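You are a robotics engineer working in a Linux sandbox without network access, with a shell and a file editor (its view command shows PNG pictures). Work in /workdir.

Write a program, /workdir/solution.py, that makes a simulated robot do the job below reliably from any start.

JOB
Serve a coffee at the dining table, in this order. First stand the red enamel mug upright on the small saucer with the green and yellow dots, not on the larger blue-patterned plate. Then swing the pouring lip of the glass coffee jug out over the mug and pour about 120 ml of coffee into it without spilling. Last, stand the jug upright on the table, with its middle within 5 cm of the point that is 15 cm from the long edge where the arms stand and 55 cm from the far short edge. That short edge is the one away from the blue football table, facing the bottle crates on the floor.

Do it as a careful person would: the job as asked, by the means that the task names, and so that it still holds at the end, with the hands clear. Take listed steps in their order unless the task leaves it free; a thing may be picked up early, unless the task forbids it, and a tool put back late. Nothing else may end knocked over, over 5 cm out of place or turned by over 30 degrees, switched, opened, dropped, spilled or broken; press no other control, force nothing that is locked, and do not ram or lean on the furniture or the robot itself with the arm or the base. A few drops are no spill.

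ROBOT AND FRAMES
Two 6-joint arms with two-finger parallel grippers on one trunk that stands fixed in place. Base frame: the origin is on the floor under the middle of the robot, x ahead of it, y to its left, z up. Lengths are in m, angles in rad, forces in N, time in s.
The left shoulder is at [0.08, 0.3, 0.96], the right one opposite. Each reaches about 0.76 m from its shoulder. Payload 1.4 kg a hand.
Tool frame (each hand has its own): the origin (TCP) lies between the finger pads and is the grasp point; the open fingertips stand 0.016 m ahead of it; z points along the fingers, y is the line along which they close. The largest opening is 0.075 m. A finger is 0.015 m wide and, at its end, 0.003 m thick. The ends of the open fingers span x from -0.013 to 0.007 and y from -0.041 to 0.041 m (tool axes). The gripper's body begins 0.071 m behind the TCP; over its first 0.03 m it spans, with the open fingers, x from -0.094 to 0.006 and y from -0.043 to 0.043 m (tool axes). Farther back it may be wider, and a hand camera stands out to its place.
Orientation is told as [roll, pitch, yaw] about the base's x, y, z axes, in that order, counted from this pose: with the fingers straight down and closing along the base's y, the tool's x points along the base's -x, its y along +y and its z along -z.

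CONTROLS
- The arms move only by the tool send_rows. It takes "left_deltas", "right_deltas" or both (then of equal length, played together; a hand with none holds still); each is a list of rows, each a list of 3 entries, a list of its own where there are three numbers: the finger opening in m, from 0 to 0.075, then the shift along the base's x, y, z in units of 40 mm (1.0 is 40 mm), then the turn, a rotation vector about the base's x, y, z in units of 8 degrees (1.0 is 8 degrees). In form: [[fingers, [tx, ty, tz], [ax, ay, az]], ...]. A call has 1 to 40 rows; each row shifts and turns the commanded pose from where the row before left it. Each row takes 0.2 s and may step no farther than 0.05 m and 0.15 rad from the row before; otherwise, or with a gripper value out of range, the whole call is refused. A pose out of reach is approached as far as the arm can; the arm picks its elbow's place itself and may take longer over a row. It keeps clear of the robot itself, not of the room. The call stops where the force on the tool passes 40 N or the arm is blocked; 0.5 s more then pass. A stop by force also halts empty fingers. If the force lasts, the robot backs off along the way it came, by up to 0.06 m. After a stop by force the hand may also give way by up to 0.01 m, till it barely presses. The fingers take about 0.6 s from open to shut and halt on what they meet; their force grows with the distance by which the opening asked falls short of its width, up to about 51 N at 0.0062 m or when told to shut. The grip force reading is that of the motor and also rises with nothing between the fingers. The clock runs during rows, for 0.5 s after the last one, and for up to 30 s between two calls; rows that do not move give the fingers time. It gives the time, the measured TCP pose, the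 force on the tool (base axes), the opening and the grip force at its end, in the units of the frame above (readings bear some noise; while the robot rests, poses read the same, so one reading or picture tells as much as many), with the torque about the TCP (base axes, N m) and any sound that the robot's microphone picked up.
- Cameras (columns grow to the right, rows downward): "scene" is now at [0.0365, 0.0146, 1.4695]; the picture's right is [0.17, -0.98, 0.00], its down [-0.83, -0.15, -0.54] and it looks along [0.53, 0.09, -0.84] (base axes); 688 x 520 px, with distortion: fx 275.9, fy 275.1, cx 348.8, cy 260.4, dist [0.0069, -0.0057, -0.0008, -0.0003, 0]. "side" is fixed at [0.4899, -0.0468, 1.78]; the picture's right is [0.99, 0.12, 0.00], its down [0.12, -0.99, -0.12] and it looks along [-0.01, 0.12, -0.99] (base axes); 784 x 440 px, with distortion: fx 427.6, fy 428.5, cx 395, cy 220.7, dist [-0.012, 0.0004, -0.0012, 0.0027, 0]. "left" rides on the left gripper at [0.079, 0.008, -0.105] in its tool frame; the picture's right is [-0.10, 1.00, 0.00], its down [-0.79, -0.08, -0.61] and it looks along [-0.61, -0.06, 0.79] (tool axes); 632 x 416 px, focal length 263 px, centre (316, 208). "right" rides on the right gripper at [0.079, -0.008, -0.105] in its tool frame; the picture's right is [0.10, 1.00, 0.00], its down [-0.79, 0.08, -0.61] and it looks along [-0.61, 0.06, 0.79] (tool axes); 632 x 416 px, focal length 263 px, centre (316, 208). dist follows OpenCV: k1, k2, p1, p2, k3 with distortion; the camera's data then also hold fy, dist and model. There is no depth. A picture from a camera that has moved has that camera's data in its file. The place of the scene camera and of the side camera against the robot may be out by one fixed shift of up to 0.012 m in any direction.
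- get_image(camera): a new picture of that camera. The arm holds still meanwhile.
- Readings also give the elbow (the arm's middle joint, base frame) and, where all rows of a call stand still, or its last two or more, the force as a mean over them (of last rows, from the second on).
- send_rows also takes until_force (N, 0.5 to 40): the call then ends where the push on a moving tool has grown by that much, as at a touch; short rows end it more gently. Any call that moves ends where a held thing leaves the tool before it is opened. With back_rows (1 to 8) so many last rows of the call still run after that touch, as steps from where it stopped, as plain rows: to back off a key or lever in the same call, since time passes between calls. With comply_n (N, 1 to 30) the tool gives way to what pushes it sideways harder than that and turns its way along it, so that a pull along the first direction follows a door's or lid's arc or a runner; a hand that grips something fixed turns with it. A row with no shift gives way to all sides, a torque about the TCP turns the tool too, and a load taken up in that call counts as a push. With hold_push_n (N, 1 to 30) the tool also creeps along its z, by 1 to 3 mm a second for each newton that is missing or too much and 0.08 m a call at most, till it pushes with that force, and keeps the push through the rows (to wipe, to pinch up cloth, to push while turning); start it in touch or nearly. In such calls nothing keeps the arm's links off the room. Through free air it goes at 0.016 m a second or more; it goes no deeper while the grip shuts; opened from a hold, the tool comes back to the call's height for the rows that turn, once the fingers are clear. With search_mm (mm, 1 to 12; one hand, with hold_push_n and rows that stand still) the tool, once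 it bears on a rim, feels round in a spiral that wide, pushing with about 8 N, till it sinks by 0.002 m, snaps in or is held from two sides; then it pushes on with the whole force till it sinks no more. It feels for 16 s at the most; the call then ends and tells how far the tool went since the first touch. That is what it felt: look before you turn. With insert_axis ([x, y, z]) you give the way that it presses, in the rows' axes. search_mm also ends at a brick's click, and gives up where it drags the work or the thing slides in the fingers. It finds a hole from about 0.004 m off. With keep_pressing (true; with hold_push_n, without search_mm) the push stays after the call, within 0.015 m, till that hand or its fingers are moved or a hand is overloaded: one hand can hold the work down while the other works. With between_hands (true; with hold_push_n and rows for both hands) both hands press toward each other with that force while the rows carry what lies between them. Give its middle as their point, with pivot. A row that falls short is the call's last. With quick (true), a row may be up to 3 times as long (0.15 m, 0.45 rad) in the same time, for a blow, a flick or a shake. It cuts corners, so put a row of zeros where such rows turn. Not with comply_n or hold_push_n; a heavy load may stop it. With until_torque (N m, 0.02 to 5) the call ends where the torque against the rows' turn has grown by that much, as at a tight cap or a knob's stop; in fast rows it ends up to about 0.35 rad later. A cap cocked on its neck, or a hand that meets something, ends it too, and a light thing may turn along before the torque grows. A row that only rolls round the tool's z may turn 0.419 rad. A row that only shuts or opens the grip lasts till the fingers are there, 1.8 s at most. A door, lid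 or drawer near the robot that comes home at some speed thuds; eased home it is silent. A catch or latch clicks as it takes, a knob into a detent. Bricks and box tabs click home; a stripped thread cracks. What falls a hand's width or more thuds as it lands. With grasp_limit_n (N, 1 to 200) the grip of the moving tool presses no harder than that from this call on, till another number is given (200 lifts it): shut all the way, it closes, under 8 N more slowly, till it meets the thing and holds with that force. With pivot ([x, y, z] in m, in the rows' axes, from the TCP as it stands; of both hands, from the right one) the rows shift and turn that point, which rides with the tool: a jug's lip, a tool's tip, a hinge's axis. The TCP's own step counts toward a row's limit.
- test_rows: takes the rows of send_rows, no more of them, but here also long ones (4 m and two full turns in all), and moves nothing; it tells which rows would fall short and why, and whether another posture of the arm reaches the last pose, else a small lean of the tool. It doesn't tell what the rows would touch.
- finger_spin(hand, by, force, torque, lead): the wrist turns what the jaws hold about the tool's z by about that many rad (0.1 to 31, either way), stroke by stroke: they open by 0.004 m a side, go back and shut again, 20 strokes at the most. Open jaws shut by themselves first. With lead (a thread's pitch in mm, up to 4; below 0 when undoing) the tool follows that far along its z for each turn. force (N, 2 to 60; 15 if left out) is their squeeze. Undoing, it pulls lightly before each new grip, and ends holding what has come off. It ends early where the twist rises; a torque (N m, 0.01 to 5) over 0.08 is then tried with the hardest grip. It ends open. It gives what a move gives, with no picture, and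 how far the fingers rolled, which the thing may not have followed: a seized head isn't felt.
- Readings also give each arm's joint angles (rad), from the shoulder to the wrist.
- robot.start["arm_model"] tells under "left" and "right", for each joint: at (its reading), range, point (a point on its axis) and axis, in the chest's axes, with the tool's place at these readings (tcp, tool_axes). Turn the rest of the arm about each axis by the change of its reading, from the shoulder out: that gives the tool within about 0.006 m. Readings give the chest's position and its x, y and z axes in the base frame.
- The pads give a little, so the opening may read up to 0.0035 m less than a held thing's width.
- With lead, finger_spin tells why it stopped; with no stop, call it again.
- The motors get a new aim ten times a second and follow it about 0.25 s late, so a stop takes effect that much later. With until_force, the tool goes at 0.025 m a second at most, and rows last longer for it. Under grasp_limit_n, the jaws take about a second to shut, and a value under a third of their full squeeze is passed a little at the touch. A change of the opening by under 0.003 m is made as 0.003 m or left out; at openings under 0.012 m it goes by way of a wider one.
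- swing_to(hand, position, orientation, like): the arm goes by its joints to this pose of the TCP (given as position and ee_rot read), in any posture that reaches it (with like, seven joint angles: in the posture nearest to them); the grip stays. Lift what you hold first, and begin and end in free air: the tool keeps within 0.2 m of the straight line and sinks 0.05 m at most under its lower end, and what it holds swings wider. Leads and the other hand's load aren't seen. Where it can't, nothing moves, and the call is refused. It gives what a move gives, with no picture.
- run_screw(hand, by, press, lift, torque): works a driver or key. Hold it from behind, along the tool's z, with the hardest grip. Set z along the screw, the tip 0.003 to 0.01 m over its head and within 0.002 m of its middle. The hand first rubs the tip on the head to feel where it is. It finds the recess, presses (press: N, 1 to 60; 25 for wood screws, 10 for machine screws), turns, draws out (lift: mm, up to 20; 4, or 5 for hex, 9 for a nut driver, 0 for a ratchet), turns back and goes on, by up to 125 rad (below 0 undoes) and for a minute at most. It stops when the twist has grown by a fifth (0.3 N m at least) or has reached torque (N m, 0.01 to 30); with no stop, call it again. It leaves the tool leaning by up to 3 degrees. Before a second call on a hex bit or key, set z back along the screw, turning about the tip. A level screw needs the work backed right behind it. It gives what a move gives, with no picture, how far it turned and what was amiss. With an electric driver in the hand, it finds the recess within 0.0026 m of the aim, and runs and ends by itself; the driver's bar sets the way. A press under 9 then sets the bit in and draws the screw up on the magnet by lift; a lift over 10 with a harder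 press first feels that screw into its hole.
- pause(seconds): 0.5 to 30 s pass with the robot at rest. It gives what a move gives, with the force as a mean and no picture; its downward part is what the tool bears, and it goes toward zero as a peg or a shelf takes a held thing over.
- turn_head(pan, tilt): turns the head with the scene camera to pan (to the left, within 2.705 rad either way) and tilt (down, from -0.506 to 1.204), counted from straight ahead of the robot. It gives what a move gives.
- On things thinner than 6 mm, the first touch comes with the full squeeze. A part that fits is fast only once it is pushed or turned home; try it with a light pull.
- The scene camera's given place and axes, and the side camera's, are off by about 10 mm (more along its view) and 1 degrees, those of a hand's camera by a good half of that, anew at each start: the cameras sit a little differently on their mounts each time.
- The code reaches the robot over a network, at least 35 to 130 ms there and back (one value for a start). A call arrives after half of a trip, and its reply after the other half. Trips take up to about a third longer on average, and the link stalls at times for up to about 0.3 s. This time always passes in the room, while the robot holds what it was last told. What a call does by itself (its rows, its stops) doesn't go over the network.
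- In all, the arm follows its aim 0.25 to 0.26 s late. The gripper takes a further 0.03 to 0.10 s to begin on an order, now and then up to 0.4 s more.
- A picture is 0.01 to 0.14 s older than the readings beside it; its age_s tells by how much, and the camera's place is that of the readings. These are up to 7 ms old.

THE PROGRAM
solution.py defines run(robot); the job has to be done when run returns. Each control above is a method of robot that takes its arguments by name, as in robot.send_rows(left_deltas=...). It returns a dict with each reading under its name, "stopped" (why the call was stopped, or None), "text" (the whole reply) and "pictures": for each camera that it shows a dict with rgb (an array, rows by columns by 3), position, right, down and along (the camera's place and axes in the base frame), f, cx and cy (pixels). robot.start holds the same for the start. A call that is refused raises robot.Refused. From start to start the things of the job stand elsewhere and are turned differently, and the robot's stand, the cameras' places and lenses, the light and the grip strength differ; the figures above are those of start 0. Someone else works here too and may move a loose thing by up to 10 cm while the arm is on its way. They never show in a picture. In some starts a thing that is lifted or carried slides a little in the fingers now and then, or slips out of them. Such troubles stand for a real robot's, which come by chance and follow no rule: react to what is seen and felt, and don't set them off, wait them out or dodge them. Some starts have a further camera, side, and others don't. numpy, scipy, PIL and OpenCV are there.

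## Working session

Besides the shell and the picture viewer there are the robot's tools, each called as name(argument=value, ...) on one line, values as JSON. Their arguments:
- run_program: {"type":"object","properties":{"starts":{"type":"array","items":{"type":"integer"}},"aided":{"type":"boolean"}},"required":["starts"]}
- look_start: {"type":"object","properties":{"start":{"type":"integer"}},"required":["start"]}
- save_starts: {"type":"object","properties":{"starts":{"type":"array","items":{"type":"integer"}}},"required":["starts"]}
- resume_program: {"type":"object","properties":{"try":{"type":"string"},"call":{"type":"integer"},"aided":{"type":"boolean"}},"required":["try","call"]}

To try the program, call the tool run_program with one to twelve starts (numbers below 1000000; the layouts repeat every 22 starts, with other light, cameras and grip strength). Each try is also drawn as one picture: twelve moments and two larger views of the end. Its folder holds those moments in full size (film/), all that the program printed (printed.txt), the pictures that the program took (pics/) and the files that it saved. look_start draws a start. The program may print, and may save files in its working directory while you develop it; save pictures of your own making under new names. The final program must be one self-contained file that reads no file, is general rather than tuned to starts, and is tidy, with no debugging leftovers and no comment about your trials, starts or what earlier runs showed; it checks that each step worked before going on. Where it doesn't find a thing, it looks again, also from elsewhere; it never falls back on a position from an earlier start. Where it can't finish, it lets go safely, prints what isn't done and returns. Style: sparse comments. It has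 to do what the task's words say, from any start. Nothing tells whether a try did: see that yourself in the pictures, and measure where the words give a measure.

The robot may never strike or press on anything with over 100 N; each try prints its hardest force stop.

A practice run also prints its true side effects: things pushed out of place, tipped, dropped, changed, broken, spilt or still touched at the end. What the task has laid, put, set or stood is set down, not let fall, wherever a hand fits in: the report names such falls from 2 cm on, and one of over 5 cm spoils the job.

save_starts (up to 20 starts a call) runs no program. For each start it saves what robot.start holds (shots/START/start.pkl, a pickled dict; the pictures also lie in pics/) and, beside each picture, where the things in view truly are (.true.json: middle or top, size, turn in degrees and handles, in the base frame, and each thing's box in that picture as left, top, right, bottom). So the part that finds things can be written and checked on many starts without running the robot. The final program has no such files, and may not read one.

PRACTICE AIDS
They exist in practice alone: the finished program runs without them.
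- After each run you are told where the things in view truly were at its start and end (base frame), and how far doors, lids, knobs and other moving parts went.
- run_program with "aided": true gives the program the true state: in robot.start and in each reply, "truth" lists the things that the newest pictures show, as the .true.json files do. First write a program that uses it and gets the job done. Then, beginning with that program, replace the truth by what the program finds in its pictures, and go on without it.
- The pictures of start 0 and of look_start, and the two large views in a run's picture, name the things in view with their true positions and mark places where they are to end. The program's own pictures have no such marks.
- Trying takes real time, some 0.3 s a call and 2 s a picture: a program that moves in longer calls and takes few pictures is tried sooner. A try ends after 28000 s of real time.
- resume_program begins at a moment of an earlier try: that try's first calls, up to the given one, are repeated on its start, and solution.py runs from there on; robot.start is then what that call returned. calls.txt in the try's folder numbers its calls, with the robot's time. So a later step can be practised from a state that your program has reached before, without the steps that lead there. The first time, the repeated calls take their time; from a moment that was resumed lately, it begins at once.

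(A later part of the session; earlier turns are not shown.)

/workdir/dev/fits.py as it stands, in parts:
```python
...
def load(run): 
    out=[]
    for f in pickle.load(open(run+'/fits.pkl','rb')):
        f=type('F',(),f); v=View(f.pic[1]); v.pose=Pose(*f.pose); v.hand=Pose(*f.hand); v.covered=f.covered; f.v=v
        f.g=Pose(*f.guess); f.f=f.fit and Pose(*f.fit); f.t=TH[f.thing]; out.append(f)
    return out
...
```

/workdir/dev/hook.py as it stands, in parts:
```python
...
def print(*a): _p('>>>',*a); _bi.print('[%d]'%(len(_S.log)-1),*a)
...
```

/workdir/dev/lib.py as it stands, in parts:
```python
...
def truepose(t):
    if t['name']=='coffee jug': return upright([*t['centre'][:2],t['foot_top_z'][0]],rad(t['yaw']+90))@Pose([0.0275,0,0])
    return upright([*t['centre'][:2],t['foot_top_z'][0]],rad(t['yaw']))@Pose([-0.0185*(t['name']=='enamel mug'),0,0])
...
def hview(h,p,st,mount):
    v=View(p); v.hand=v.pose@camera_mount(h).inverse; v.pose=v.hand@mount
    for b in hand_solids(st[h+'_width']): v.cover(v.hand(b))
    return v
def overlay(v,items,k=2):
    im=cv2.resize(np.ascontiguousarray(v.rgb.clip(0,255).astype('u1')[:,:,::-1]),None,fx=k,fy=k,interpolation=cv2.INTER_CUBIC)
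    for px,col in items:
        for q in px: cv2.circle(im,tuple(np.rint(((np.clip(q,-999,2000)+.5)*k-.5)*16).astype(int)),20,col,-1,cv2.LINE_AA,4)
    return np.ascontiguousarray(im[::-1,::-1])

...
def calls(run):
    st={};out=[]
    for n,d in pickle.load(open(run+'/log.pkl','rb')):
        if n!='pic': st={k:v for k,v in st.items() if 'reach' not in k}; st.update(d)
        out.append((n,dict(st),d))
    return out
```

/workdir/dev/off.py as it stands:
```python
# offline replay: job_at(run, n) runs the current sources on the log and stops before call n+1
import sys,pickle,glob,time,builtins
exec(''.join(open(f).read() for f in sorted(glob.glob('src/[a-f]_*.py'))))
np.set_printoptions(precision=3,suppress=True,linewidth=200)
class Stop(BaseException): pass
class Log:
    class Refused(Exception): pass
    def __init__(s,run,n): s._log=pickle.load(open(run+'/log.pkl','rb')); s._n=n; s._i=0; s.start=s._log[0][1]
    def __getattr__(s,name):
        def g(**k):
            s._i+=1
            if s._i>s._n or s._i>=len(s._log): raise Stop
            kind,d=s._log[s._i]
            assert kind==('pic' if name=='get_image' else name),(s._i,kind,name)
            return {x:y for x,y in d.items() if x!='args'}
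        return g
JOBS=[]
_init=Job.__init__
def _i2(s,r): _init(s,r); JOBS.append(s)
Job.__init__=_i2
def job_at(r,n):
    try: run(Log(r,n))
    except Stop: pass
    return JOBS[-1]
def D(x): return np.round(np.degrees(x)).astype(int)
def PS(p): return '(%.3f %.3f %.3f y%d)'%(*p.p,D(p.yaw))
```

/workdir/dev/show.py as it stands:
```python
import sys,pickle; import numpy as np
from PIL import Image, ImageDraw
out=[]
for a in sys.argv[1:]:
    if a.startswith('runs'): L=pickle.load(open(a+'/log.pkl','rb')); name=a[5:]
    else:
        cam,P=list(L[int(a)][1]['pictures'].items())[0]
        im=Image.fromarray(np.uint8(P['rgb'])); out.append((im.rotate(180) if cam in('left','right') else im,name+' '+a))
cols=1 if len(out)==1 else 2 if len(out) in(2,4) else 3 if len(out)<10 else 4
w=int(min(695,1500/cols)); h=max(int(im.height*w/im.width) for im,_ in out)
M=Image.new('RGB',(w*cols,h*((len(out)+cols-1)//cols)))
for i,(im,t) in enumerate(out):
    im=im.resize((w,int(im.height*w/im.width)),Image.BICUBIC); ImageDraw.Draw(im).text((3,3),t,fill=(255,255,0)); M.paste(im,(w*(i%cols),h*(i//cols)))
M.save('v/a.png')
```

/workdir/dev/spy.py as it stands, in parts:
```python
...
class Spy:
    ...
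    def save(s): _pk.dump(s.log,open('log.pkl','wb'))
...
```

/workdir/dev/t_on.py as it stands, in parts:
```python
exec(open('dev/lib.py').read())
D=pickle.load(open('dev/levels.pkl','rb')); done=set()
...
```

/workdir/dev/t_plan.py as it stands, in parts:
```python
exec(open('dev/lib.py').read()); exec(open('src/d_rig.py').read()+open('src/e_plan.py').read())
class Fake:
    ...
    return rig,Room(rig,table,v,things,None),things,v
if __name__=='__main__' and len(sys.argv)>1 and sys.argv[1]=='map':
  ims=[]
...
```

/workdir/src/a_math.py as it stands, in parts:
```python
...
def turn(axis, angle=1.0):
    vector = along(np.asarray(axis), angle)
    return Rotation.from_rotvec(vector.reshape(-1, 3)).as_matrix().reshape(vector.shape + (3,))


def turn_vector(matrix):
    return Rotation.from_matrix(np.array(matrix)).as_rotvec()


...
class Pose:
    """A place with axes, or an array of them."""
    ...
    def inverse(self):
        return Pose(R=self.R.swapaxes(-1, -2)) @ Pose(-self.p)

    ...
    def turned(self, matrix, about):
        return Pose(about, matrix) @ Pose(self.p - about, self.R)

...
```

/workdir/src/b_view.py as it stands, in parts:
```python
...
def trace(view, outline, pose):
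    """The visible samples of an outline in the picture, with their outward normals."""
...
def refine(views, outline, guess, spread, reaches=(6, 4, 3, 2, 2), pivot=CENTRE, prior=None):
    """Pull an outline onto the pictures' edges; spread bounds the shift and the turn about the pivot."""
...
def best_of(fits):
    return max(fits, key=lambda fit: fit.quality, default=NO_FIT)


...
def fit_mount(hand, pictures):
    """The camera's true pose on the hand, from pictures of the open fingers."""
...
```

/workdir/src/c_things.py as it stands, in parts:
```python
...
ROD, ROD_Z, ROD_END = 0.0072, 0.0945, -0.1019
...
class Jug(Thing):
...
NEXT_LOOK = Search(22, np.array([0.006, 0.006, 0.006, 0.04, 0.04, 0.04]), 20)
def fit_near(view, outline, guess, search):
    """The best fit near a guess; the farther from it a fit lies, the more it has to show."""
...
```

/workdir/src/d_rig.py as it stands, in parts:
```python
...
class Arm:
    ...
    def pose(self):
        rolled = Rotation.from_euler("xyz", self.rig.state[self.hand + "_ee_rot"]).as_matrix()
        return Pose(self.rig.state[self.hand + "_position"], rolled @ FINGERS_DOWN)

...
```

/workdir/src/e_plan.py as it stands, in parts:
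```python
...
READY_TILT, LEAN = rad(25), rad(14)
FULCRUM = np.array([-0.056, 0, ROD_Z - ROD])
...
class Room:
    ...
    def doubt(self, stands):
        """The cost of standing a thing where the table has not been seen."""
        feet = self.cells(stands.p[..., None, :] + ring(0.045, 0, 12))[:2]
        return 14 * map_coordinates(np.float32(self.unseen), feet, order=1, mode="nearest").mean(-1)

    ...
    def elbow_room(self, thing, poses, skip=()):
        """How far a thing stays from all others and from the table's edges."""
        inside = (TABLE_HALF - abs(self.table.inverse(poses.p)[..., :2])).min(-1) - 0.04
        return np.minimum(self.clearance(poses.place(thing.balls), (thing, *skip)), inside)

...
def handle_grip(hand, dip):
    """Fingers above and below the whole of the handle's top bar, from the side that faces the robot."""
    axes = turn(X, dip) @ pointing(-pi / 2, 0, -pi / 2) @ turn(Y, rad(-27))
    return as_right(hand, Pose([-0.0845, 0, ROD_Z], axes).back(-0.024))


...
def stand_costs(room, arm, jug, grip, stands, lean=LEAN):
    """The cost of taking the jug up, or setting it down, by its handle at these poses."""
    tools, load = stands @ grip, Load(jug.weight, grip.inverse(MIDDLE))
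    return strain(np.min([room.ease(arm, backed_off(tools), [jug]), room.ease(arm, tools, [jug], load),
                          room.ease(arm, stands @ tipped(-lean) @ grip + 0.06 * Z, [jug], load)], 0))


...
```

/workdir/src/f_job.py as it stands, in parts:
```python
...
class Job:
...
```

View /workdir/runs/055_start36/film.png

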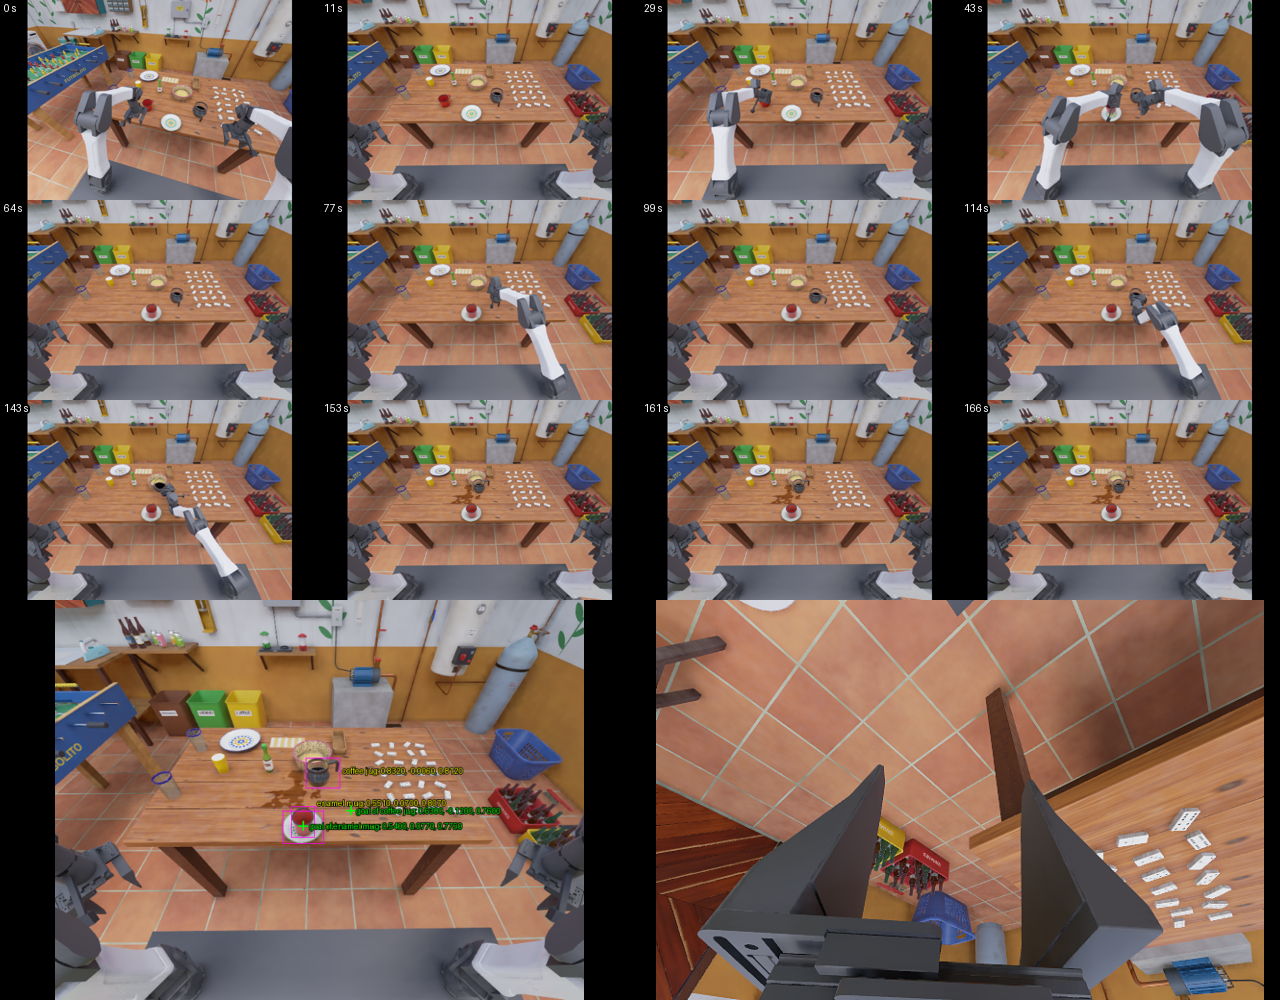

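```bash
cd /workdir; grep -n "" runs/055_start36/calls.txt | sed -n 73,84p | cut -c1-140; python dev/show.py runs/055_start36 74 77; python - <<'EOF'
import pickle
L=pickle.load(open('runs/055_start36/log.pkl','rb'))
for i in range(73,83):
    k,d=L[i]; t=[x for x in d.get('truth') or [] if x['name']=='coffee jug']
    print(i,k,d.get('right_position'),d.get('right_ee_rot'),d.get('right_width'),d.get('right_gripper_force'),d.get('right_contact_force'),t and (t[0]['centre'],t[0]['yaw'],t[0]['tilt']))
EOF
```

```text
73:73 118.8 s send_rows
74:74 118.8 s get_image
75:75 125.6 s send_rows
76:76 129.8 s send_rows
77:77 129.9 s get_image
78:78 132.2 s send_rows
79:79 136.3 s send_rows
80:80 143.1 s send_rows
81:81 144.7 s send_rows
82:82 146.9 s send_rows
83:83 153.2 s send_rows
84:84 153.3 s get_image
73 send_rows [0.66, -0.1989, 0.8547] [-1.618, -0.098, 1.365] 0.0148 57.2 [-1.9, -0.5, 0.4] ([0.678, -0.149, 0.813], -40.0, 0)
74 pic None None None None None ([0.678, -0.149, 0.813], -40.0, 0)
75 send_rows [0.4966, -0.049, 1.0029] [-1.74, -0.335, 1.553] 0.0213 56.8 [3.1, 3.0, -8.3] ([0.521, 0.004, 0.961], -30.0, 14)
76 send_rows [0.4965, -0.049, 1.003] [-1.74, -0.335, 1.553] 0.0213 57.0 [2.5, 2.1, -7.4] ([0.521, 0.004, 0.961], -30.0, 14)
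77 pic None None None None None ([0.521, 0.004, 0.961], -30.0, 14)
78 send_rows [0.495, -0.0516, 1.0182] [-1.766, -0.375, 1.56] 0.0213 56.9 [-0.1, 0.7, -4.6] ([0.52, 0.003, 0.98], -31.0, 14)
79 send_rows [0.495, -0.0517, 1.0179] [-1.766, -0.374, 1.56] 0.0213 56.8 [0.0, -1.3, -3.7] ([0.52, 0.003, 0.979], -31.0, 14)
80 send_rows [0.7526, -0.0795, 0.8897] [-1.857, -0.349, 1.944] 0.0192 56.3 [-6.3, -2.3, 6.2] ([0.763, -0.016, 0.861], -11.0, 29)
81 send_rows [0.7525, -0.0803, 0.8582] [-1.759, -0.334, 1.904] 0.0361 0.0 [1.5, 0.4, 0.7] ([0.832, -0.006, 0.812], 22.0, 0)
82 send_rows [0.6658, -0.0883, 0.8279] [-1.719, -0.329, 1.895] 0.0361 0.0 [3.2, 1.7, -3.7] ([0.832, -0.006, 0.812], 22.0, 0)
```

View /workdir/v/a.png

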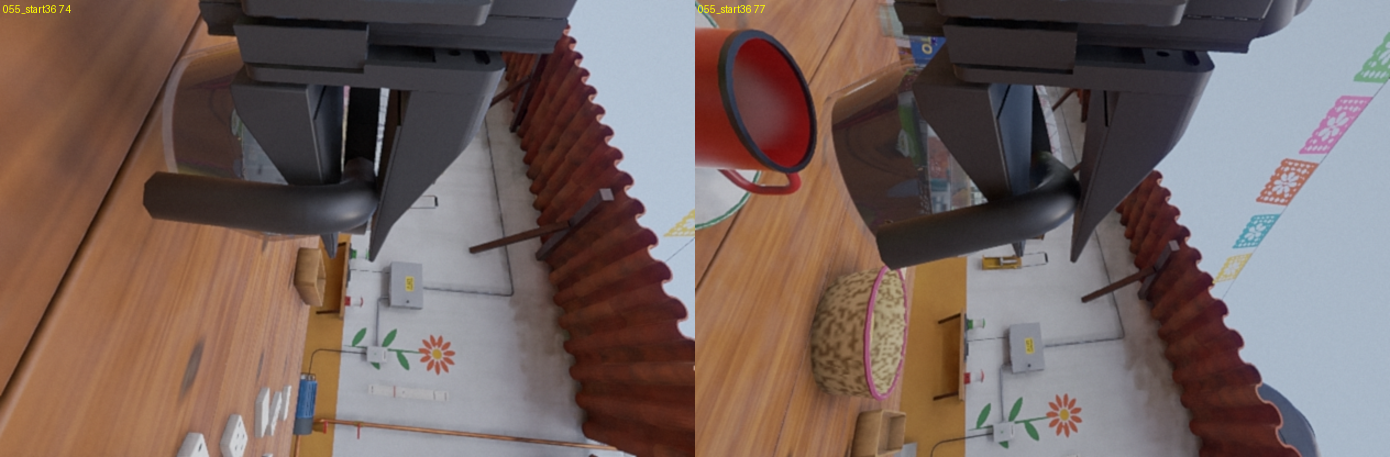

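```bash
cd /workdir && for s in 32 39 40; do echo == $s; grep -v "  see [ms]\|  ml \|  see jug" runs/055_start$s/trace.txt | sed 's/survey.*jug(/jug(/; s/goal.*//' | cut -c1-135 | grep -B3 -A2 "slipped\|not sound\|has shifted\|jug is not where" ; done
```

```text
== 32
[55 84s] carried right w 0.0356 err [ 2  1 -7] [-0.  0. -0.] gap 7 F [7.0, 2.2, 0.1]
[57 89s] jug(0.652 -0.082 0.760 y111 t0) 
[57 89s] plan right cost 2.4 az 60 dip 0
[71 109s] >>> the grip on the jug is not sound
[75 119s] jug(0.655 -0.086 0.760 y126 t0) 
[75 119s] plan right cost 2.4 az 60 dip 0
[84 134s] >>> the jug has shifted
[87 143s] jug(0.660 -0.088 0.760 y135 t0) 
[87 143s] plan right cost 2.4 az 60 dip 0
[93 156s]   see FAIL jug q0.24
[93 156s] >>> the jug is not where it was expected
[96 165s] jug(0.661 -0.090 0.760 y123 t0) 
[96 165s] plan right cost 2.4 az 60 dip 0
--
[153 263s] carried right w 0.0252 err [ 3 -2  3] [ 2. -1. -0.] gap 55 F [1.4, 1.6, -8.0]
[155 267s] in hand q0.24 w 0.0252 [-2  0 -6] [  0. -24.   0.]
[160 284s] carried right w 0.036 err [  2  -4 -14] [-2.  3.  0.] gap 15 F [4.0, 2.5, -4.2]
[160 284s] >>> the load has slipped in the right hand
[162 289s] jug(0.702 -0.104 0.760 y30 t0) 
[162 289s] plan right cost 3.0 az 60 dip 0
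[162 289s] shift jug right cost 9.2 dip 41 head 31 -> (0.679 -0.103 0.760 y54 t0) False
[178 310s]   see FAIL jug q0.25
[178 310s] >>> the jug is not where it was expected
[182 319s] jug(0.693 -0.104 0.760 y24 t0) 
[182 319s] plan right cost 3.0 az 60 dip 0
--
[218 383s] carried right w 0.0252 err [ 2 -1  7] [ 3. -2. -1.] gap 49 F [5.9, 5.8, -10.7]
[220 387s] in hand q0.20 w 0.0252 [-2  0 -6] [  0. -24.   0.]
[225 404s] carried right w 0.036 err [ 0 -4 -9] [-0.  1.  0.] gap 10 F [3.5, 1.9, -3.5]
[225 404s] >>> the load has slipped in the right hand
[227 410s] jug(0.706 -0.124 0.760 y30 t0) 
[227 410s] plan right cost 3.5 az 60 dip 0
== 39
[106 169s] carried right w 0.0267 err [ 2 -1 13] [ 2. -2.  0.] gap 47 F [-1.7, -2.4, -4.0]
[108 175s] in hand q0.24 w 0.0267 [ 0  0 -6] [ -0. -27.  -0.]
[113 195s] carried right w 0.036 err [  1   2 -12] [ 0.  1. -0.] gap 12 F [4.1, -1.6, -3.8]
[113 195s] >>> the load has slipped in the right hand
[115 201s] jug(0.744 -0.299 0.760 y78 t0) 
[115 201s] plan right cost 2.3 az 60 dip 7
== 40
[85 142s] carried right w 0.0234 err [6 1 4] [ 1. -0. -0.] gap 58 F [4.5, 1.5, -7.5]
[87 148s] in hand q0.37 w 0.0234 [-10   1  -7] [  6. -24.   3.]
[92 168s] carried right w 0.0363 err [-1  2 -8] [ 0.  1. -0.] gap 8 F [3.4, -1.4, -3.3]
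[92 168s] >>> the load has slipped in the right hand
[94 174s] jug(0.678 -0.190 0.760 y108 t0) 
[94 174s] plan right cost 2.2 az 60 dip 7
--
[110 202s] carried right w 0.0221 err [3 2 4] [ 2. -1.  0.] gap 56 F [3.8, 0.4, -8.1]
[112 208s] in hand q0.17 w 0.0221 [-1  0 -5] [  0. -15.   0.]
[117 228s] carried right w 0.036 err [ 0  3 -9] [ 0.  1. -0.] gap 9 F [3.6, -1.7, -3.5]
[117 228s] >>> the load has slipped in the right hand
[119 234s] jug(0.723 -0.176 0.760 y114 t0) 
[119 234s] plan right cost 2.2 az 60 dip 7
```

```bash
cd /workdir && python dev/show.py runs/055_start32 155 220 runs/055_start39 108 runs/055_start40 87 112 runs/055_start36 77; python - <<'EOF'
import pickle
for s,rs in ((32,(152,217)),(39,(105,)),(40,(84,109))):
  L=pickle.load(open('runs/055_start%d/log.pkl'%s,'rb'))
  for r in rs:
    print(s)
    for i in (r-1,r+1,r+6,r+7):
      k,d=L[i]; t=[x for x in d.get('truth') or [] if x['name']=='coffee jug']
      print(' ',i,d.get('right_position'),d.get('right_ee_rot'),d.get('right_width'),d.get('right_gripper_force'),d.get('right_contact_force'),t and (t[0]['centre'],t[0]['yaw'],t[0]['tilt']),[d[x] for x in d if 'sound' in x])
EOF
```

```text
32
  151 [0.6847, -0.1674, 0.844] [-1.536, 0.028, 1.656] 0.0148 56.4 [-3.7, -0.6, 2.0] ([0.673, -0.119, 0.815], -20.0, 2) []
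  153 [0.5137, -0.0437, 0.9951] [-1.663, -0.232, 1.512] 0.0252 56.1 [1.4, 1.6, -8.0] ([0.518, 0.0, 0.955], -37.0, 13) []
  158 [0.6551, -0.1634, 0.8451] [-1.735, -0.37, 1.178] 0.0252 56.2 [-5.7, -2.2, 4.1] ([0.679, -0.121, 0.816], -57.0, 3) []
  159 [0.6548, -0.1635, 0.8422] [-1.729, -0.365, 1.176] 0.036 0.0 [-3.2, -2.5, 2.3] ([0.678, -0.123, 0.812], -58.0, 0) []
32
  216 [0.6448, -0.1433, 0.8465] [-1.529, 0.054, 1.359] 0.0148 55.3 [-2.3, -1.4, 1.6] ([0.65, -0.099, 0.815], -35.0, 2) []
  218 [0.5106, -0.041, 1.0019] [-1.653, -0.215, 1.466] 0.0252 55.6 [5.9, 5.8, -10.7] ([0.518, 0.001, 0.96], -41.0, 14) []
  223 [0.6599, -0.1803, 0.8514] [-1.712, -0.346, 1.136] 0.0248 55.6 [-6.5, -1.9, 5.4] ([0.685, -0.141, 0.82], -60.0, 6) []
  224 [0.6586, -0.1811, 0.8418] [-1.704, -0.326, 1.135] 0.036 0.1 [-1.6, -0.8, 1.2] ([0.682, -0.143, 0.812], -58.0, 0) []
39
  104 [0.6389, -0.2249, 0.8639] [-1.482, -0.043, 2.48] 0.015 51.0 [-0.5, 0.3, 1.7] ([0.61, -0.195, 0.813], 26.0, 0) []
  106 [0.4841, -0.1461, 1.0246] [-1.628, -0.297, 1.571] 0.0267 51.4 [-1.7, -2.4, -4.0] ([0.503, -0.103, 0.96], -38.0, 19) []
  111 [0.7518, -0.3538, 0.8602] [-1.716, -0.473, 2.285] 0.025 51.0 [-7.7, 2.4, 5.2] ([0.738, -0.303, 0.813], 3.0, 1) []
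  112 [0.7516, -0.3529, 0.8607] [-1.714, -0.462, 2.288] 0.036 0.1 [-1.4, 1.3, 1.4] ([0.738, -0.303, 0.812], 3.0, 0) []
40
  83 [0.6327, -0.2783, 0.8575] [-1.49, -0.187, 1.213] 0.0147 55.7 [-0.9, 1.1, -0.2] ([0.66, -0.229, 0.814], -46.0, 1) []
  85 [0.4935, -0.1499, 1.007] [-1.621, -0.421, 1.567] 0.0234 55.5 [4.5, 1.5, -7.5] ([0.514, -0.098, 0.959], -31.0, 10) []
  90 [0.7106, -0.2725, 0.8485] [-1.627, -0.59, 2.511] 0.0234 56.2 [-1.0, 0.6, -1.0] ([0.678, -0.225, 0.814], 22.0, 4) []
  91 [0.7107, -0.2714, 0.8501] [-1.632, -0.584, 2.517] 0.0363 0.1 [-2.5, 0.1, 1.9] ([0.676, -0.222, 0.812], 23.0, 0) []
40
  108 [0.7034, -0.2662, 0.8569] [-1.489, -0.145, 2.36] 0.0154 56.1 [-2.9, -0.4, 1.4] ([0.677, -0.226, 0.812], 21.0, 0) []
  110 [0.4844, -0.1497, 1.0067] [-1.62, -0.389, 1.558] 0.0221 56.6 [3.8, 0.4, -8.1] ([0.522, -0.106, 0.955], -31.0, 24) []
  115 [0.7166, -0.2549, 0.8788] [-1.647, -0.356, 2.62] 0.0221 56.1 [0.3, 0.0, 4.3] ([0.7, -0.204, 0.833], 28.0, 23) []
  116 [0.7147, -0.255, 0.863] [-1.626, -0.375, 2.609] 0.036 0.1 [1.4, 0.9, 2.3] ([0.721, -0.208, 0.812], 22.0, 0) []
```

View /workdir/v/a.png

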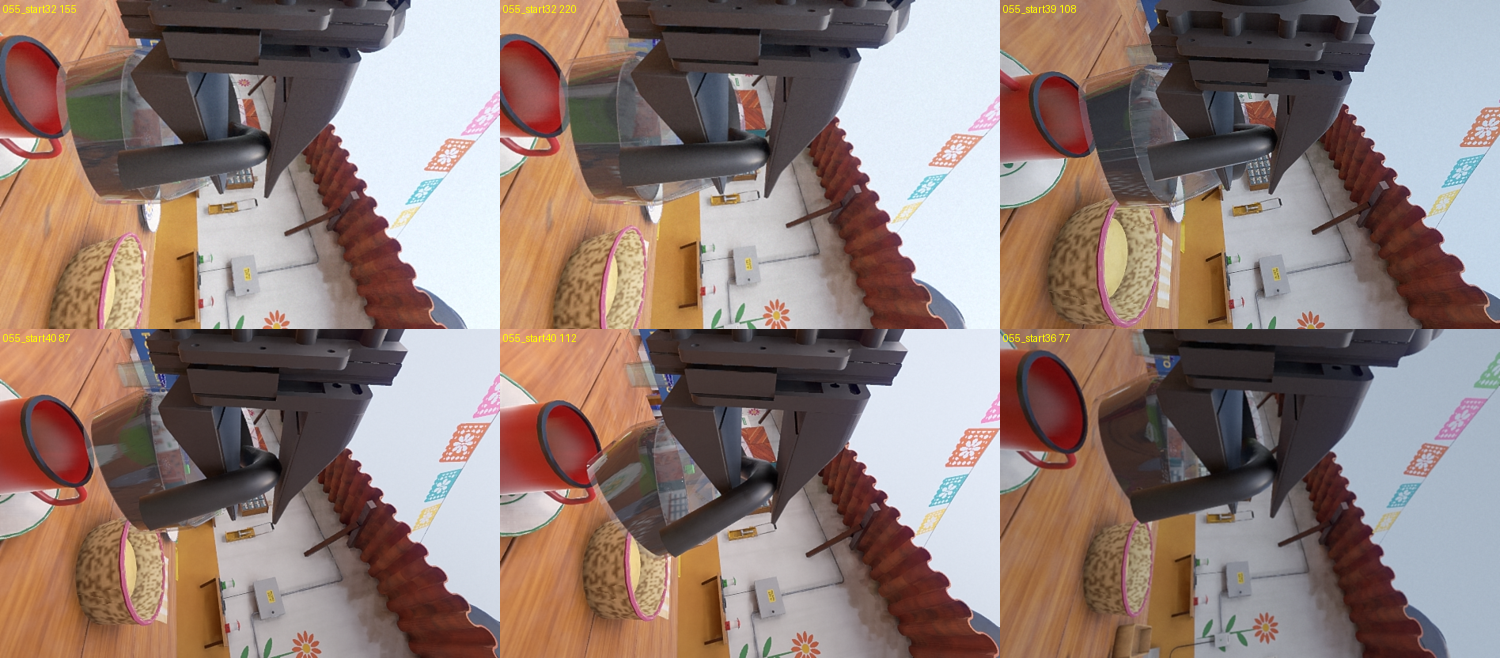

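```bash
cd /workdir && cat > dev/t_slip.py <<'EOF'
exec(open('dev/lib.py').read()); exec(open('src/d_rig.py').read()+open('src/e_plan.py').read())
import re,os
def cases():
    out=[]
    for r,n in (('055_start32',155),('055_start32',220),('055_start39',108),('055_start40',87),('055_start40',112),('055_start36',77)):
        r='runs/'+r; C=calls(r); h='right'
        P=[d['pictures'][h] for k,st,d in C if k=='pic' and h in d['pictures']][:3]; mount=fit_mount(h,P).pose
        tr=lambda i:[t for t in C[i][2]['truth'] if t['name']=='coffee jug'][0]
        v0=hview(h,C[n-3][2]['pictures'][h],C[n-3][1],mount); v=hview(h,C[n][2]['pictures'][h],C[n][1],mount)
        best=best_of([fit_near(v0,Jug().outline,v0.hand@handle_grip(h,rad(d)).inverse,NEXT_LOOK) for d in (0,8)])
        held=best.pose.inverse@v0.hand
        t0=tr(n-3); t1=tr(n); p0=truepose(t0)
        twist=held.inverse@Pose(R=p0.R.T@best.pose.R)@held; off=best.pose.p-p0.p
        out.append(dict(v=v,held=held,twist=twist,off=off,t=t1,given=C[n][1][h+'_width']-C[n-3][1][h+'_width'],name=r[9:]+' %d'%n))
    return out
if not os.path.exists('/tmp/slip.pkl'): pickle.dump(cases(),open('/tmp/slip.pkl','wb'))
CS=pickle.load(open('/tmp/slip.pkl','rb'))
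def report(c,pose,q):
    w=(c['v'].hand+-c['off'])@c['twist'].inverse@(c['v'].hand.inverse@pose)
    rel=(c['v'].hand@c['held'].inverse).inverse@pose
    return 'q%.2f tilt %.0f/%d yaw %.0f/%d dc %s rot %s bar %s'%(q,np.degrees(w.tilt),c['t']['tilt'],np.degrees(w.yaw)-90,c['t']['yaw'],np.round(1e3*(w([-0.0275,0,0.0525])-c['t']['centre'])),np.round(np.degrees(turn_vector(rel.R))),np.round(1e3*(rel([-0.075,0,ROD_Z])-[-0.075,0,ROD_Z])))
if __name__=='__main__':
  ims=[]
  for c in CS:
    v=c['v']; was=v.hand@c['held'].inverse; t0=time.time(); fits=[]
    for pitch in rad([8,16,24,32]):
        for roll in rad([-30,-15,0,15,30]):
            g=was@Pose().turned(turn(Y,pitch)@turn(X,roll),FULCRUM)
            fits.append(refine([v],Jug().outline,g,[0.004]*3+[0.1]*3,(12,9,6,4,3,2,2),pivot=FULCRUM-0.02*X))
    fits.sort(key=lambda f:-f.quality)
    print(c['name'],'given %.1f'%(1e3*c['given']),'%.1fs'%(time.time()-t0))
    for f in fits[:3]: print('   ',report(c,*f))
    ims.append(overlay(v,[(trace(v,Jug().outline,fits[0].pose).pixels,(0,255,0))],1)[:,40:540])
  cv2.imwrite('v/a.png',np.vstack([np.hstack(ims[:3]),np.hstack(ims[3:])]))
EOF
python dev/t_slip.py
```

```text
start32 155 given 10.4 0.3s
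    q0.30 tilt 14/13 yaw -31/-37 dc [-14.   4.   6.] rot [ 5. 29. -3.] bar [9. 2. 8.]
    q0.29 tilt 16/13 yaw -30/-37 dc [-11.  -3.   9.] rot [-1. 33. -1.] bar [ 9. -1. 13.]
    q0.28 tilt 12/13 yaw -30/-37 dc [-14.   1.   8.] rot [ 3. 29. -2.] bar [ 6.  1. 10.]
start32 220 given 10.4 0.3s
    q0.33 tilt 15/14 yaw -32/-41 dc [-7.  7.  2.] rot [ 8. 30. -5.] bar [12. -1.  3.]
    q0.29 tilt 28/14 yaw -29/-41 dc [-23.   9.  11.] rot [27. 25. -5.] bar [ 3. -1.  9.]
    q0.26 tilt 15/14 yaw -33/-41 dc [-13.  -6.  10.] rot [10. 28. -6.] bar [-1. -2. 15.]
start39 108 given 11.7 0.3s
    q0.35 tilt 16/19 yaw -31/-38 dc [-14.  -7.  11.] rot [ 4. 32. -4.] bar [ 7. -2. 10.]
    q0.29 tilt 15/19 yaw -29/-38 dc [-19.   1.  11.] rot [10. 29. -4.] bar [7. 1. 7.]
    q0.27 tilt 15/19 yaw -31/-38 dc [-14.  -7.  11.] rot [ 1. 32. -4.] bar [7. 1. 9.]
start40 87 given 8.7 0.3s
    q0.33 tilt 8/10 yaw -31/-31 dc [-9. -3.  7.] rot [-7. 20. -2.] bar [4. 4. 6.]
    q0.30 tilt 20/10 yaw -32/-31 dc [-19.  -8.   4.] rot [ 7. 34. -6.] bar [ 9. -0. 11.]
    q0.30 tilt 7/10 yaw -32/-31 dc [-9. -3.  7.] rot [-7. 17. -3.] bar [2. 4. 4.]
start40 112 given 6.7 0.3s
    q0.30 tilt 21/24 yaw -32/-31 dc [-7. -5. 10.] rot [-17.  28.  -0.] bar [10. -3.  6.]
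    q0.28 tilt 22/24 yaw -32/-31 dc [-9. -3. 12.] rot [-22.  16.  -2.] bar [-1.  5.  0.]
    q0.25 tilt 31/24 yaw -30/-31 dc [-37.   7.  12.] rot [ 27.  30. -11.] bar [ 8. -3.  9.]
start36 77 given 6.5 0.3s
    q0.29 tilt 16/14 yaw -35/-30 dc [-16. -12.  -2.] rot [-7. 30. -2.] bar [8. 2. 5.]
    q0.27 tilt 16/14 yaw -32/-30 dc [-6. -5.  7.] rot [-17.  14.   1.] bar [4. 2. 2.]
    q0.27 tilt 12/14 yaw -35/-30 dc [-10.  -9.  -0.] rot [-9. 24. -3.] bar [8. 0. 3.]
```

View /workdir/v/a.png

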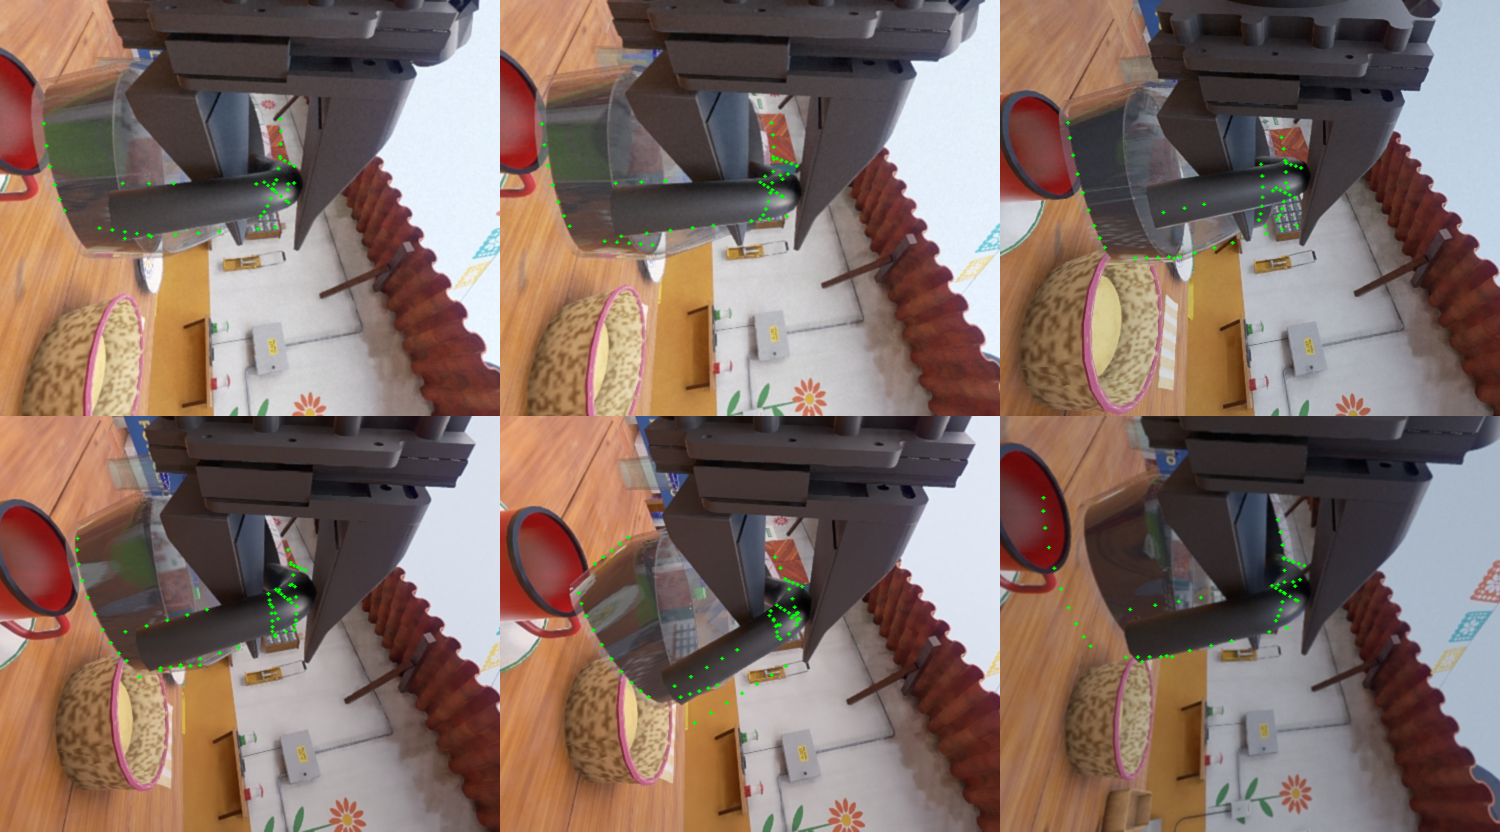

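```bash
cd /workdir && cat > /tmp/t2.py <<'EOF'
exec(open('dev/off.py').read())
_pc=plan_carry
def plan_carry(room,arm,jug,held,stand,over,lean=LEAN):
    r=_pc(room,arm,jug,held,stand,over,lean)
    if arm.laden: print('  ',PS(stand),'stand %.1f'%stand_costs(room,arm,jug,held,stand,lean),'route %.1f'%r[1],'room %.3f'%room.elbow_room(jug,stand),'doubt %.1f'%room.doubt(stand),'lean',D(lean))
    return r
_c=Job.carry
def c(s,arm,thing,held,route,land):
    if land: print('land',PS(route[-1]))
    return _c(s,arm,thing,held,route,land)
Job.carry=c
j=job_at(sys.argv[1],int(sys.argv[2]))
EOF
python /tmp/t2.py runs/055_start36 80 | tail -9;  python /tmp/t2.py runs/055_start39 111 | tail -9; python dev/show.py runs/055_start36 61; python -c "
from PIL import Image
im=Image.open('v/a.png'); im.crop((250,130,500,330)).resize((750,600),Image.BICUBIC).save('v/a.png')"
```

```text
   (0.755 0.004 0.760 y80) stand 0.6 route 63.3 room 0.067 doubt 0.0 lean 0
   (0.752 0.004 0.760 y90) stand 0.8 route 63.3 room 0.070 doubt 0.0 lean 0
   (0.685 0.042 0.760 y120) stand 1.4 route 63.6 room 0.001 doubt 0.1 lean 0
   (0.718 0.003 0.760 y110) stand 1.0 route 63.3 room 0.046 doubt 0.0 lean 0
   (0.720 0.044 0.760 y100) stand 1.4 route 63.3 room 0.034 doubt 0.0 lean 0
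   (0.685 0.002 0.760 y120) stand 2.8 route 63.6 room 0.020 doubt 0.0 lean 0
   (0.750 -0.036 0.760 y100) stand 1.0 route 63.3 room 0.084 doubt 1.2 lean 0
   (0.722 0.044 0.760 y90) stand 2.5 route 63.3 room 0.036 doubt 0.0 lean 0
land (0.755 0.004 0.760 y80)
   (0.726 -0.305 0.760 y100) stand 2.9 route 65.0 room 0.031 doubt 0.0 lean 0
   (0.724 -0.305 0.760 y110) stand 3.7 route 65.0 room 0.033 doubt 0.0 lean 0
   (0.724 -0.265 0.760 y110) stand 2.9 route 64.8 room -0.003 doubt 0.0 lean 0
   (0.742 -0.354 0.760 y20) stand 2.9 route 64.8 room 0.071 doubt 0.0 lean 0
   (0.743 -0.356 0.760 y10) stand 2.9 route 64.8 room 0.074 doubt 0.0 lean 0
   (0.743 -0.394 0.760 y20) stand 2.9 route 64.8 room 0.109 doubt 0.0 lean 0
   (0.743 -0.396 0.760 y10) stand 2.9 route 64.8 room 0.110 doubt 0.0 lean 0
   (0.726 -0.265 0.760 y100) stand 4.0 route 64.8 room -0.005 doubt 0.0 lean 0
land (0.726 -0.305 0.760 y100)
```

View /workdir/v/a.png

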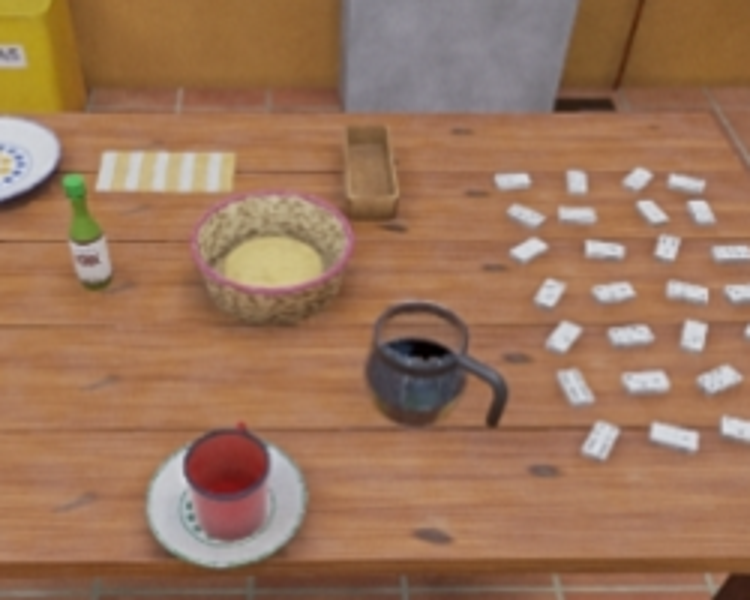

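```bash
cd /workdir && cat > solution.py <<'EOF'
import pickle
def run(robot):
    pickle.dump({c: robot.get_image(camera=c) for c in ("scene", "left")}, open("extra.pkl", "wb"))
EOF
```

```text
(no output)
```

resume_program(try="055_start36", call=77)

```text
start 36: the program ran to its end; ended at 130 s after 2 calls; force stops 0; side effects: coffee maker jug is still touched; picture: runs/056_start36/film.png
truly, at the start (base frame, m): enamel mug middle [0.662, 0.3, 0.799], turned -28.0 degrees; painted saucer middle [0.54, 0.077, 0.772], turned -91.0 degrees; coffee jug middle [0.672, -0.138, 0.812], turned -86.0 degrees; dining table top [0.9, 0.05, 0.76], turned 0.0 degrees; four-six domino middle [0.623, -0.325, 0.765], turned 146.0 degrees; blank-one domino middle [0.628, -0.406, 0.765], turned -111.0 degrees; one-two domino middle [0.636, -0.486, 0.765], turned 72.0 degrees; six-six domino middle [0.702, -0.314, 0.765], turned -169.0 degrees; one-three domino middle [0.71, -0.398, 0.765], turned 95.0 degrees; two-six domino middle [0.625, -0.568, 0.765], turned 58.0 degrees; two-five domino middle [0.713, -0.483, 0.765], turned 116.0 degrees; blank-two domino middle [0.785, -0.318, 0.765], turned 143.0 degrees; three-four domino middle [0.786, -0.4, 0.765], turned 100.0 degrees; two-two domino middle [0.716, -0.577, 0.765], turned -17.0 degrees; blank-three domino middle [0.785, -0.477, 0.765], turned 155.0 degrees
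truly, at the end (base frame, m): enamel mug middle [0.551, 0.07, 0.807], turned -9.0 degrees; painted saucer middle [0.54, 0.077, 0.772], turned -91.0 degrees; coffee jug middle [0.521, 0.004, 0.961], turned -30.0 degrees; dining table top [0.9, 0.05, 0.76], turned 0.0 degrees; four-six domino middle [0.623, -0.325, 0.765], turned 146.0 degrees; six-six domino middle [0.702, -0.314, 0.765], turned -169.0 degrees; blank-one domino middle [0.628, -0.406, 0.765], turned -111.0 degrees
```

resume_program(try="055_start40", call=112)

```text
start 40: the program ran to its end; ended at 209 s after 2 calls; force stops 0; side effects: coffee maker jug is still touched; picture: runs/057_start40/film.png
truly, at the start (base frame, m): enamel mug middle [0.639, 0.245, 0.799], turned -7.0 degrees; painted saucer middle [0.532, -0.026, 0.772], turned -122.0 degrees; coffee jug middle [0.517, -0.297, 0.812], turned -99.0 degrees; four-six domino middle [0.573, -0.525, 0.765], turned 146.0 degrees; blue-rimmed glass middle [0.675, 0.47, 0.818], turned 10.0 degrees; six-six domino middle [0.652, -0.514, 0.765], turned -169.0 degrees; blank-one domino middle [0.578, -0.606, 0.765], turned -111.0 degrees; one-three domino middle [0.66, -0.598, 0.765], turned 95.0 degrees; green chilli sauce bottle middle [0.791, 0.18, 0.837], turned -90.0 degrees; blank-two domino middle [0.735, -0.518, 0.765], turned 143.0 degrees; one-two domino middle [0.586, -0.686, 0.765], turned 72.0 degrees
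truly, at the end (base frame, m): enamel mug middle [0.546, -0.033, 0.807], turned -10.0 degrees; painted saucer middle [0.532, -0.026, 0.772], turned -122.0 degrees; coffee jug middle [0.522, -0.106, 0.955], turned -31.0 degrees; dining table top [0.85, -0.15, 0.76], turned 0.0 degrees; green chilli sauce bottle middle [0.791, 0.18, 0.837], turned -90.0 degrees; palm basket middle [0.791, -0.05, 0.796], turned 0.0 degrees; tostada middle [0.791, -0.05, 0.783], turned 180.0 degrees; tostada middle [0.791, -0.05, 0.779], turned 0.0 degrees; tostada middle [0.791, -0.05, 0.775], turned 36.0 degrees; tostada middle [0.791, -0.05, 0.771], turned -144.0 degrees; tostada middle [0.791, -0.05, 0.767], turned 144.0 degrees; citronella candle middle [0.85, 0.3, 0.802], turned 0.0 degrees
```

resume_program(try="055_start39", call=108)

```text
start 39: the program ran to its end; ended at 175 s after 2 calls; force stops 0; side effects: coffee maker jug is still touched; picture: runs/058_start39/film.png
truly, at the start (base frame, m): enamel mug middle [0.6, 0.158, 0.799], turned -132.0 degrees; painted saucer middle [0.527, -0.032, 0.772], turned -119.0 degrees; coffee jug middle [0.501, -0.272, 0.812], turned 103.0 degrees; dining table top [0.85, -0.2, 0.76], turned 0.0 degrees; blue-rimmed glass middle [0.675, 0.42, 0.818], turned 10.0 degrees; four-six domino middle [0.573, -0.575, 0.765], turned 146.0 degrees; six-six domino middle [0.652, -0.564, 0.765], turned -169.0 degrees; green chilli sauce bottle middle [0.747, 0.13, 0.837], turned -90.0 degrees; palm basket middle [0.747, -0.1, 0.796], turned 0.0 degrees; tostada middle [0.747, -0.1, 0.783], turned 180.0 degrees; tostada middle [0.747, -0.1, 0.779], turned 0.0 degrees; tostada middle [0.747, -0.1, 0.771],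 turned -144.0 degrees; blank-one domino middle [0.578, -0.656, 0.765], turned -111.0 degrees; blank-two domino middle [0.735, -0.568, 0.765], turned 143.0 degrees
truly, at the end (base frame, m): enamel mug middle [0.508, -0.035, 0.807], turned -168.0 degrees; painted saucer middle [0.527, -0.032, 0.772], turned -119.0 degrees; coffee jug middle [0.503, -0.103, 0.96], turned -38.0 degrees; dining table top [0.85, -0.2, 0.76], turned 0.0 degrees; palm basket middle [0.747, -0.1, 0.796], turned 0.0 degrees; tostada middle [0.747, -0.1, 0.783], turned 180.0 degrees; tostada middle [0.747, -0.1, 0.779], turned 0.0 degrees; tostada middle [0.747, -0.1, 0.771], turned -144.0 degrees; green chilli sauce bottle middle [0.747, 0.13, 0.837], turned -90.0 degrees
```

resume_program(try="055_start32", call=155)

```text
start 32: the program ran to its end; ended at 267 s after 2 calls; force stops 0; side effects: coffee maker jug is still touched; picture: runs/059_start32/film.png
truly, at the start (base frame, m): enamel mug middle [0.643, 0.286, 0.799], turned -29.0 degrees; painted saucer middle [0.544, 0.082, 0.772], turned 98.0 degrees; coffee jug middle [0.593, -0.212, 0.812], turned 74.0 degrees; four-six domino middle [0.623, -0.525, 0.765], turned 146.0 degrees; blue-rimmed glass middle [0.725, 0.47, 0.818], turned 10.0 degrees; six-six domino middle [0.702, -0.514, 0.765], turned -169.0 degrees; blank-one domino middle [0.628, -0.606, 0.765], turned -111.0 degrees; one-three domino middle [0.71, -0.598, 0.765], turned 95.0 degrees
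truly, at the end (base frame, m): enamel mug middle [0.551, 0.069, 0.807], turned -14.0 degrees; painted saucer middle [0.544, 0.082, 0.772], turned 98.0 degrees; coffee jug middle [0.518, 0.001, 0.956], turned -37.0 degrees; dining table top [0.9, -0.15, 0.76], turned 0.0 degrees; blue-rimmed glass middle [0.725, 0.47, 0.818], turned 10.0 degrees; palm basket middle [0.865, -0.05, 0.796], turned 0.0 degrees; tostada middle [0.865, -0.05, 0.783], turned 180.0 degrees; green chilli sauce bottle middle [0.865, 0.18, 0.837], turned -90.0 degrees
```

```bash
cd /workdir && ./mk; ls -d runs/05[6-9]* runs/06*; python - <<'EOF'
import glob,pickle,numpy as np
from PIL import Image
fs=sorted(glob.glob('runs/*/extra.pkl'))[-4:]
M=Image.new('RGB',(1500,700))
for i,f in enumerate(fs):
    d=pickle.load(open(f,'rb'))
    M.paste(Image.fromarray(np.uint8(d['scene']['pictures']['scene']['rgb'])).crop((290,160,440,300)).resize((375,350),Image.BICUBIC),(375*i,0))
    M.paste(Image.fromarray(np.uint8(d['left']['pictures']['left']['rgb'])).rotate(180).crop((200,50,575,400)),(375*i,350))
M.save('v/a.png')
EOF
```

```text
runs/056_start36
runs/057_start40
runs/058_start39
runs/059_start32ls: cannot access 'runs/06*': No such file or directory
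```

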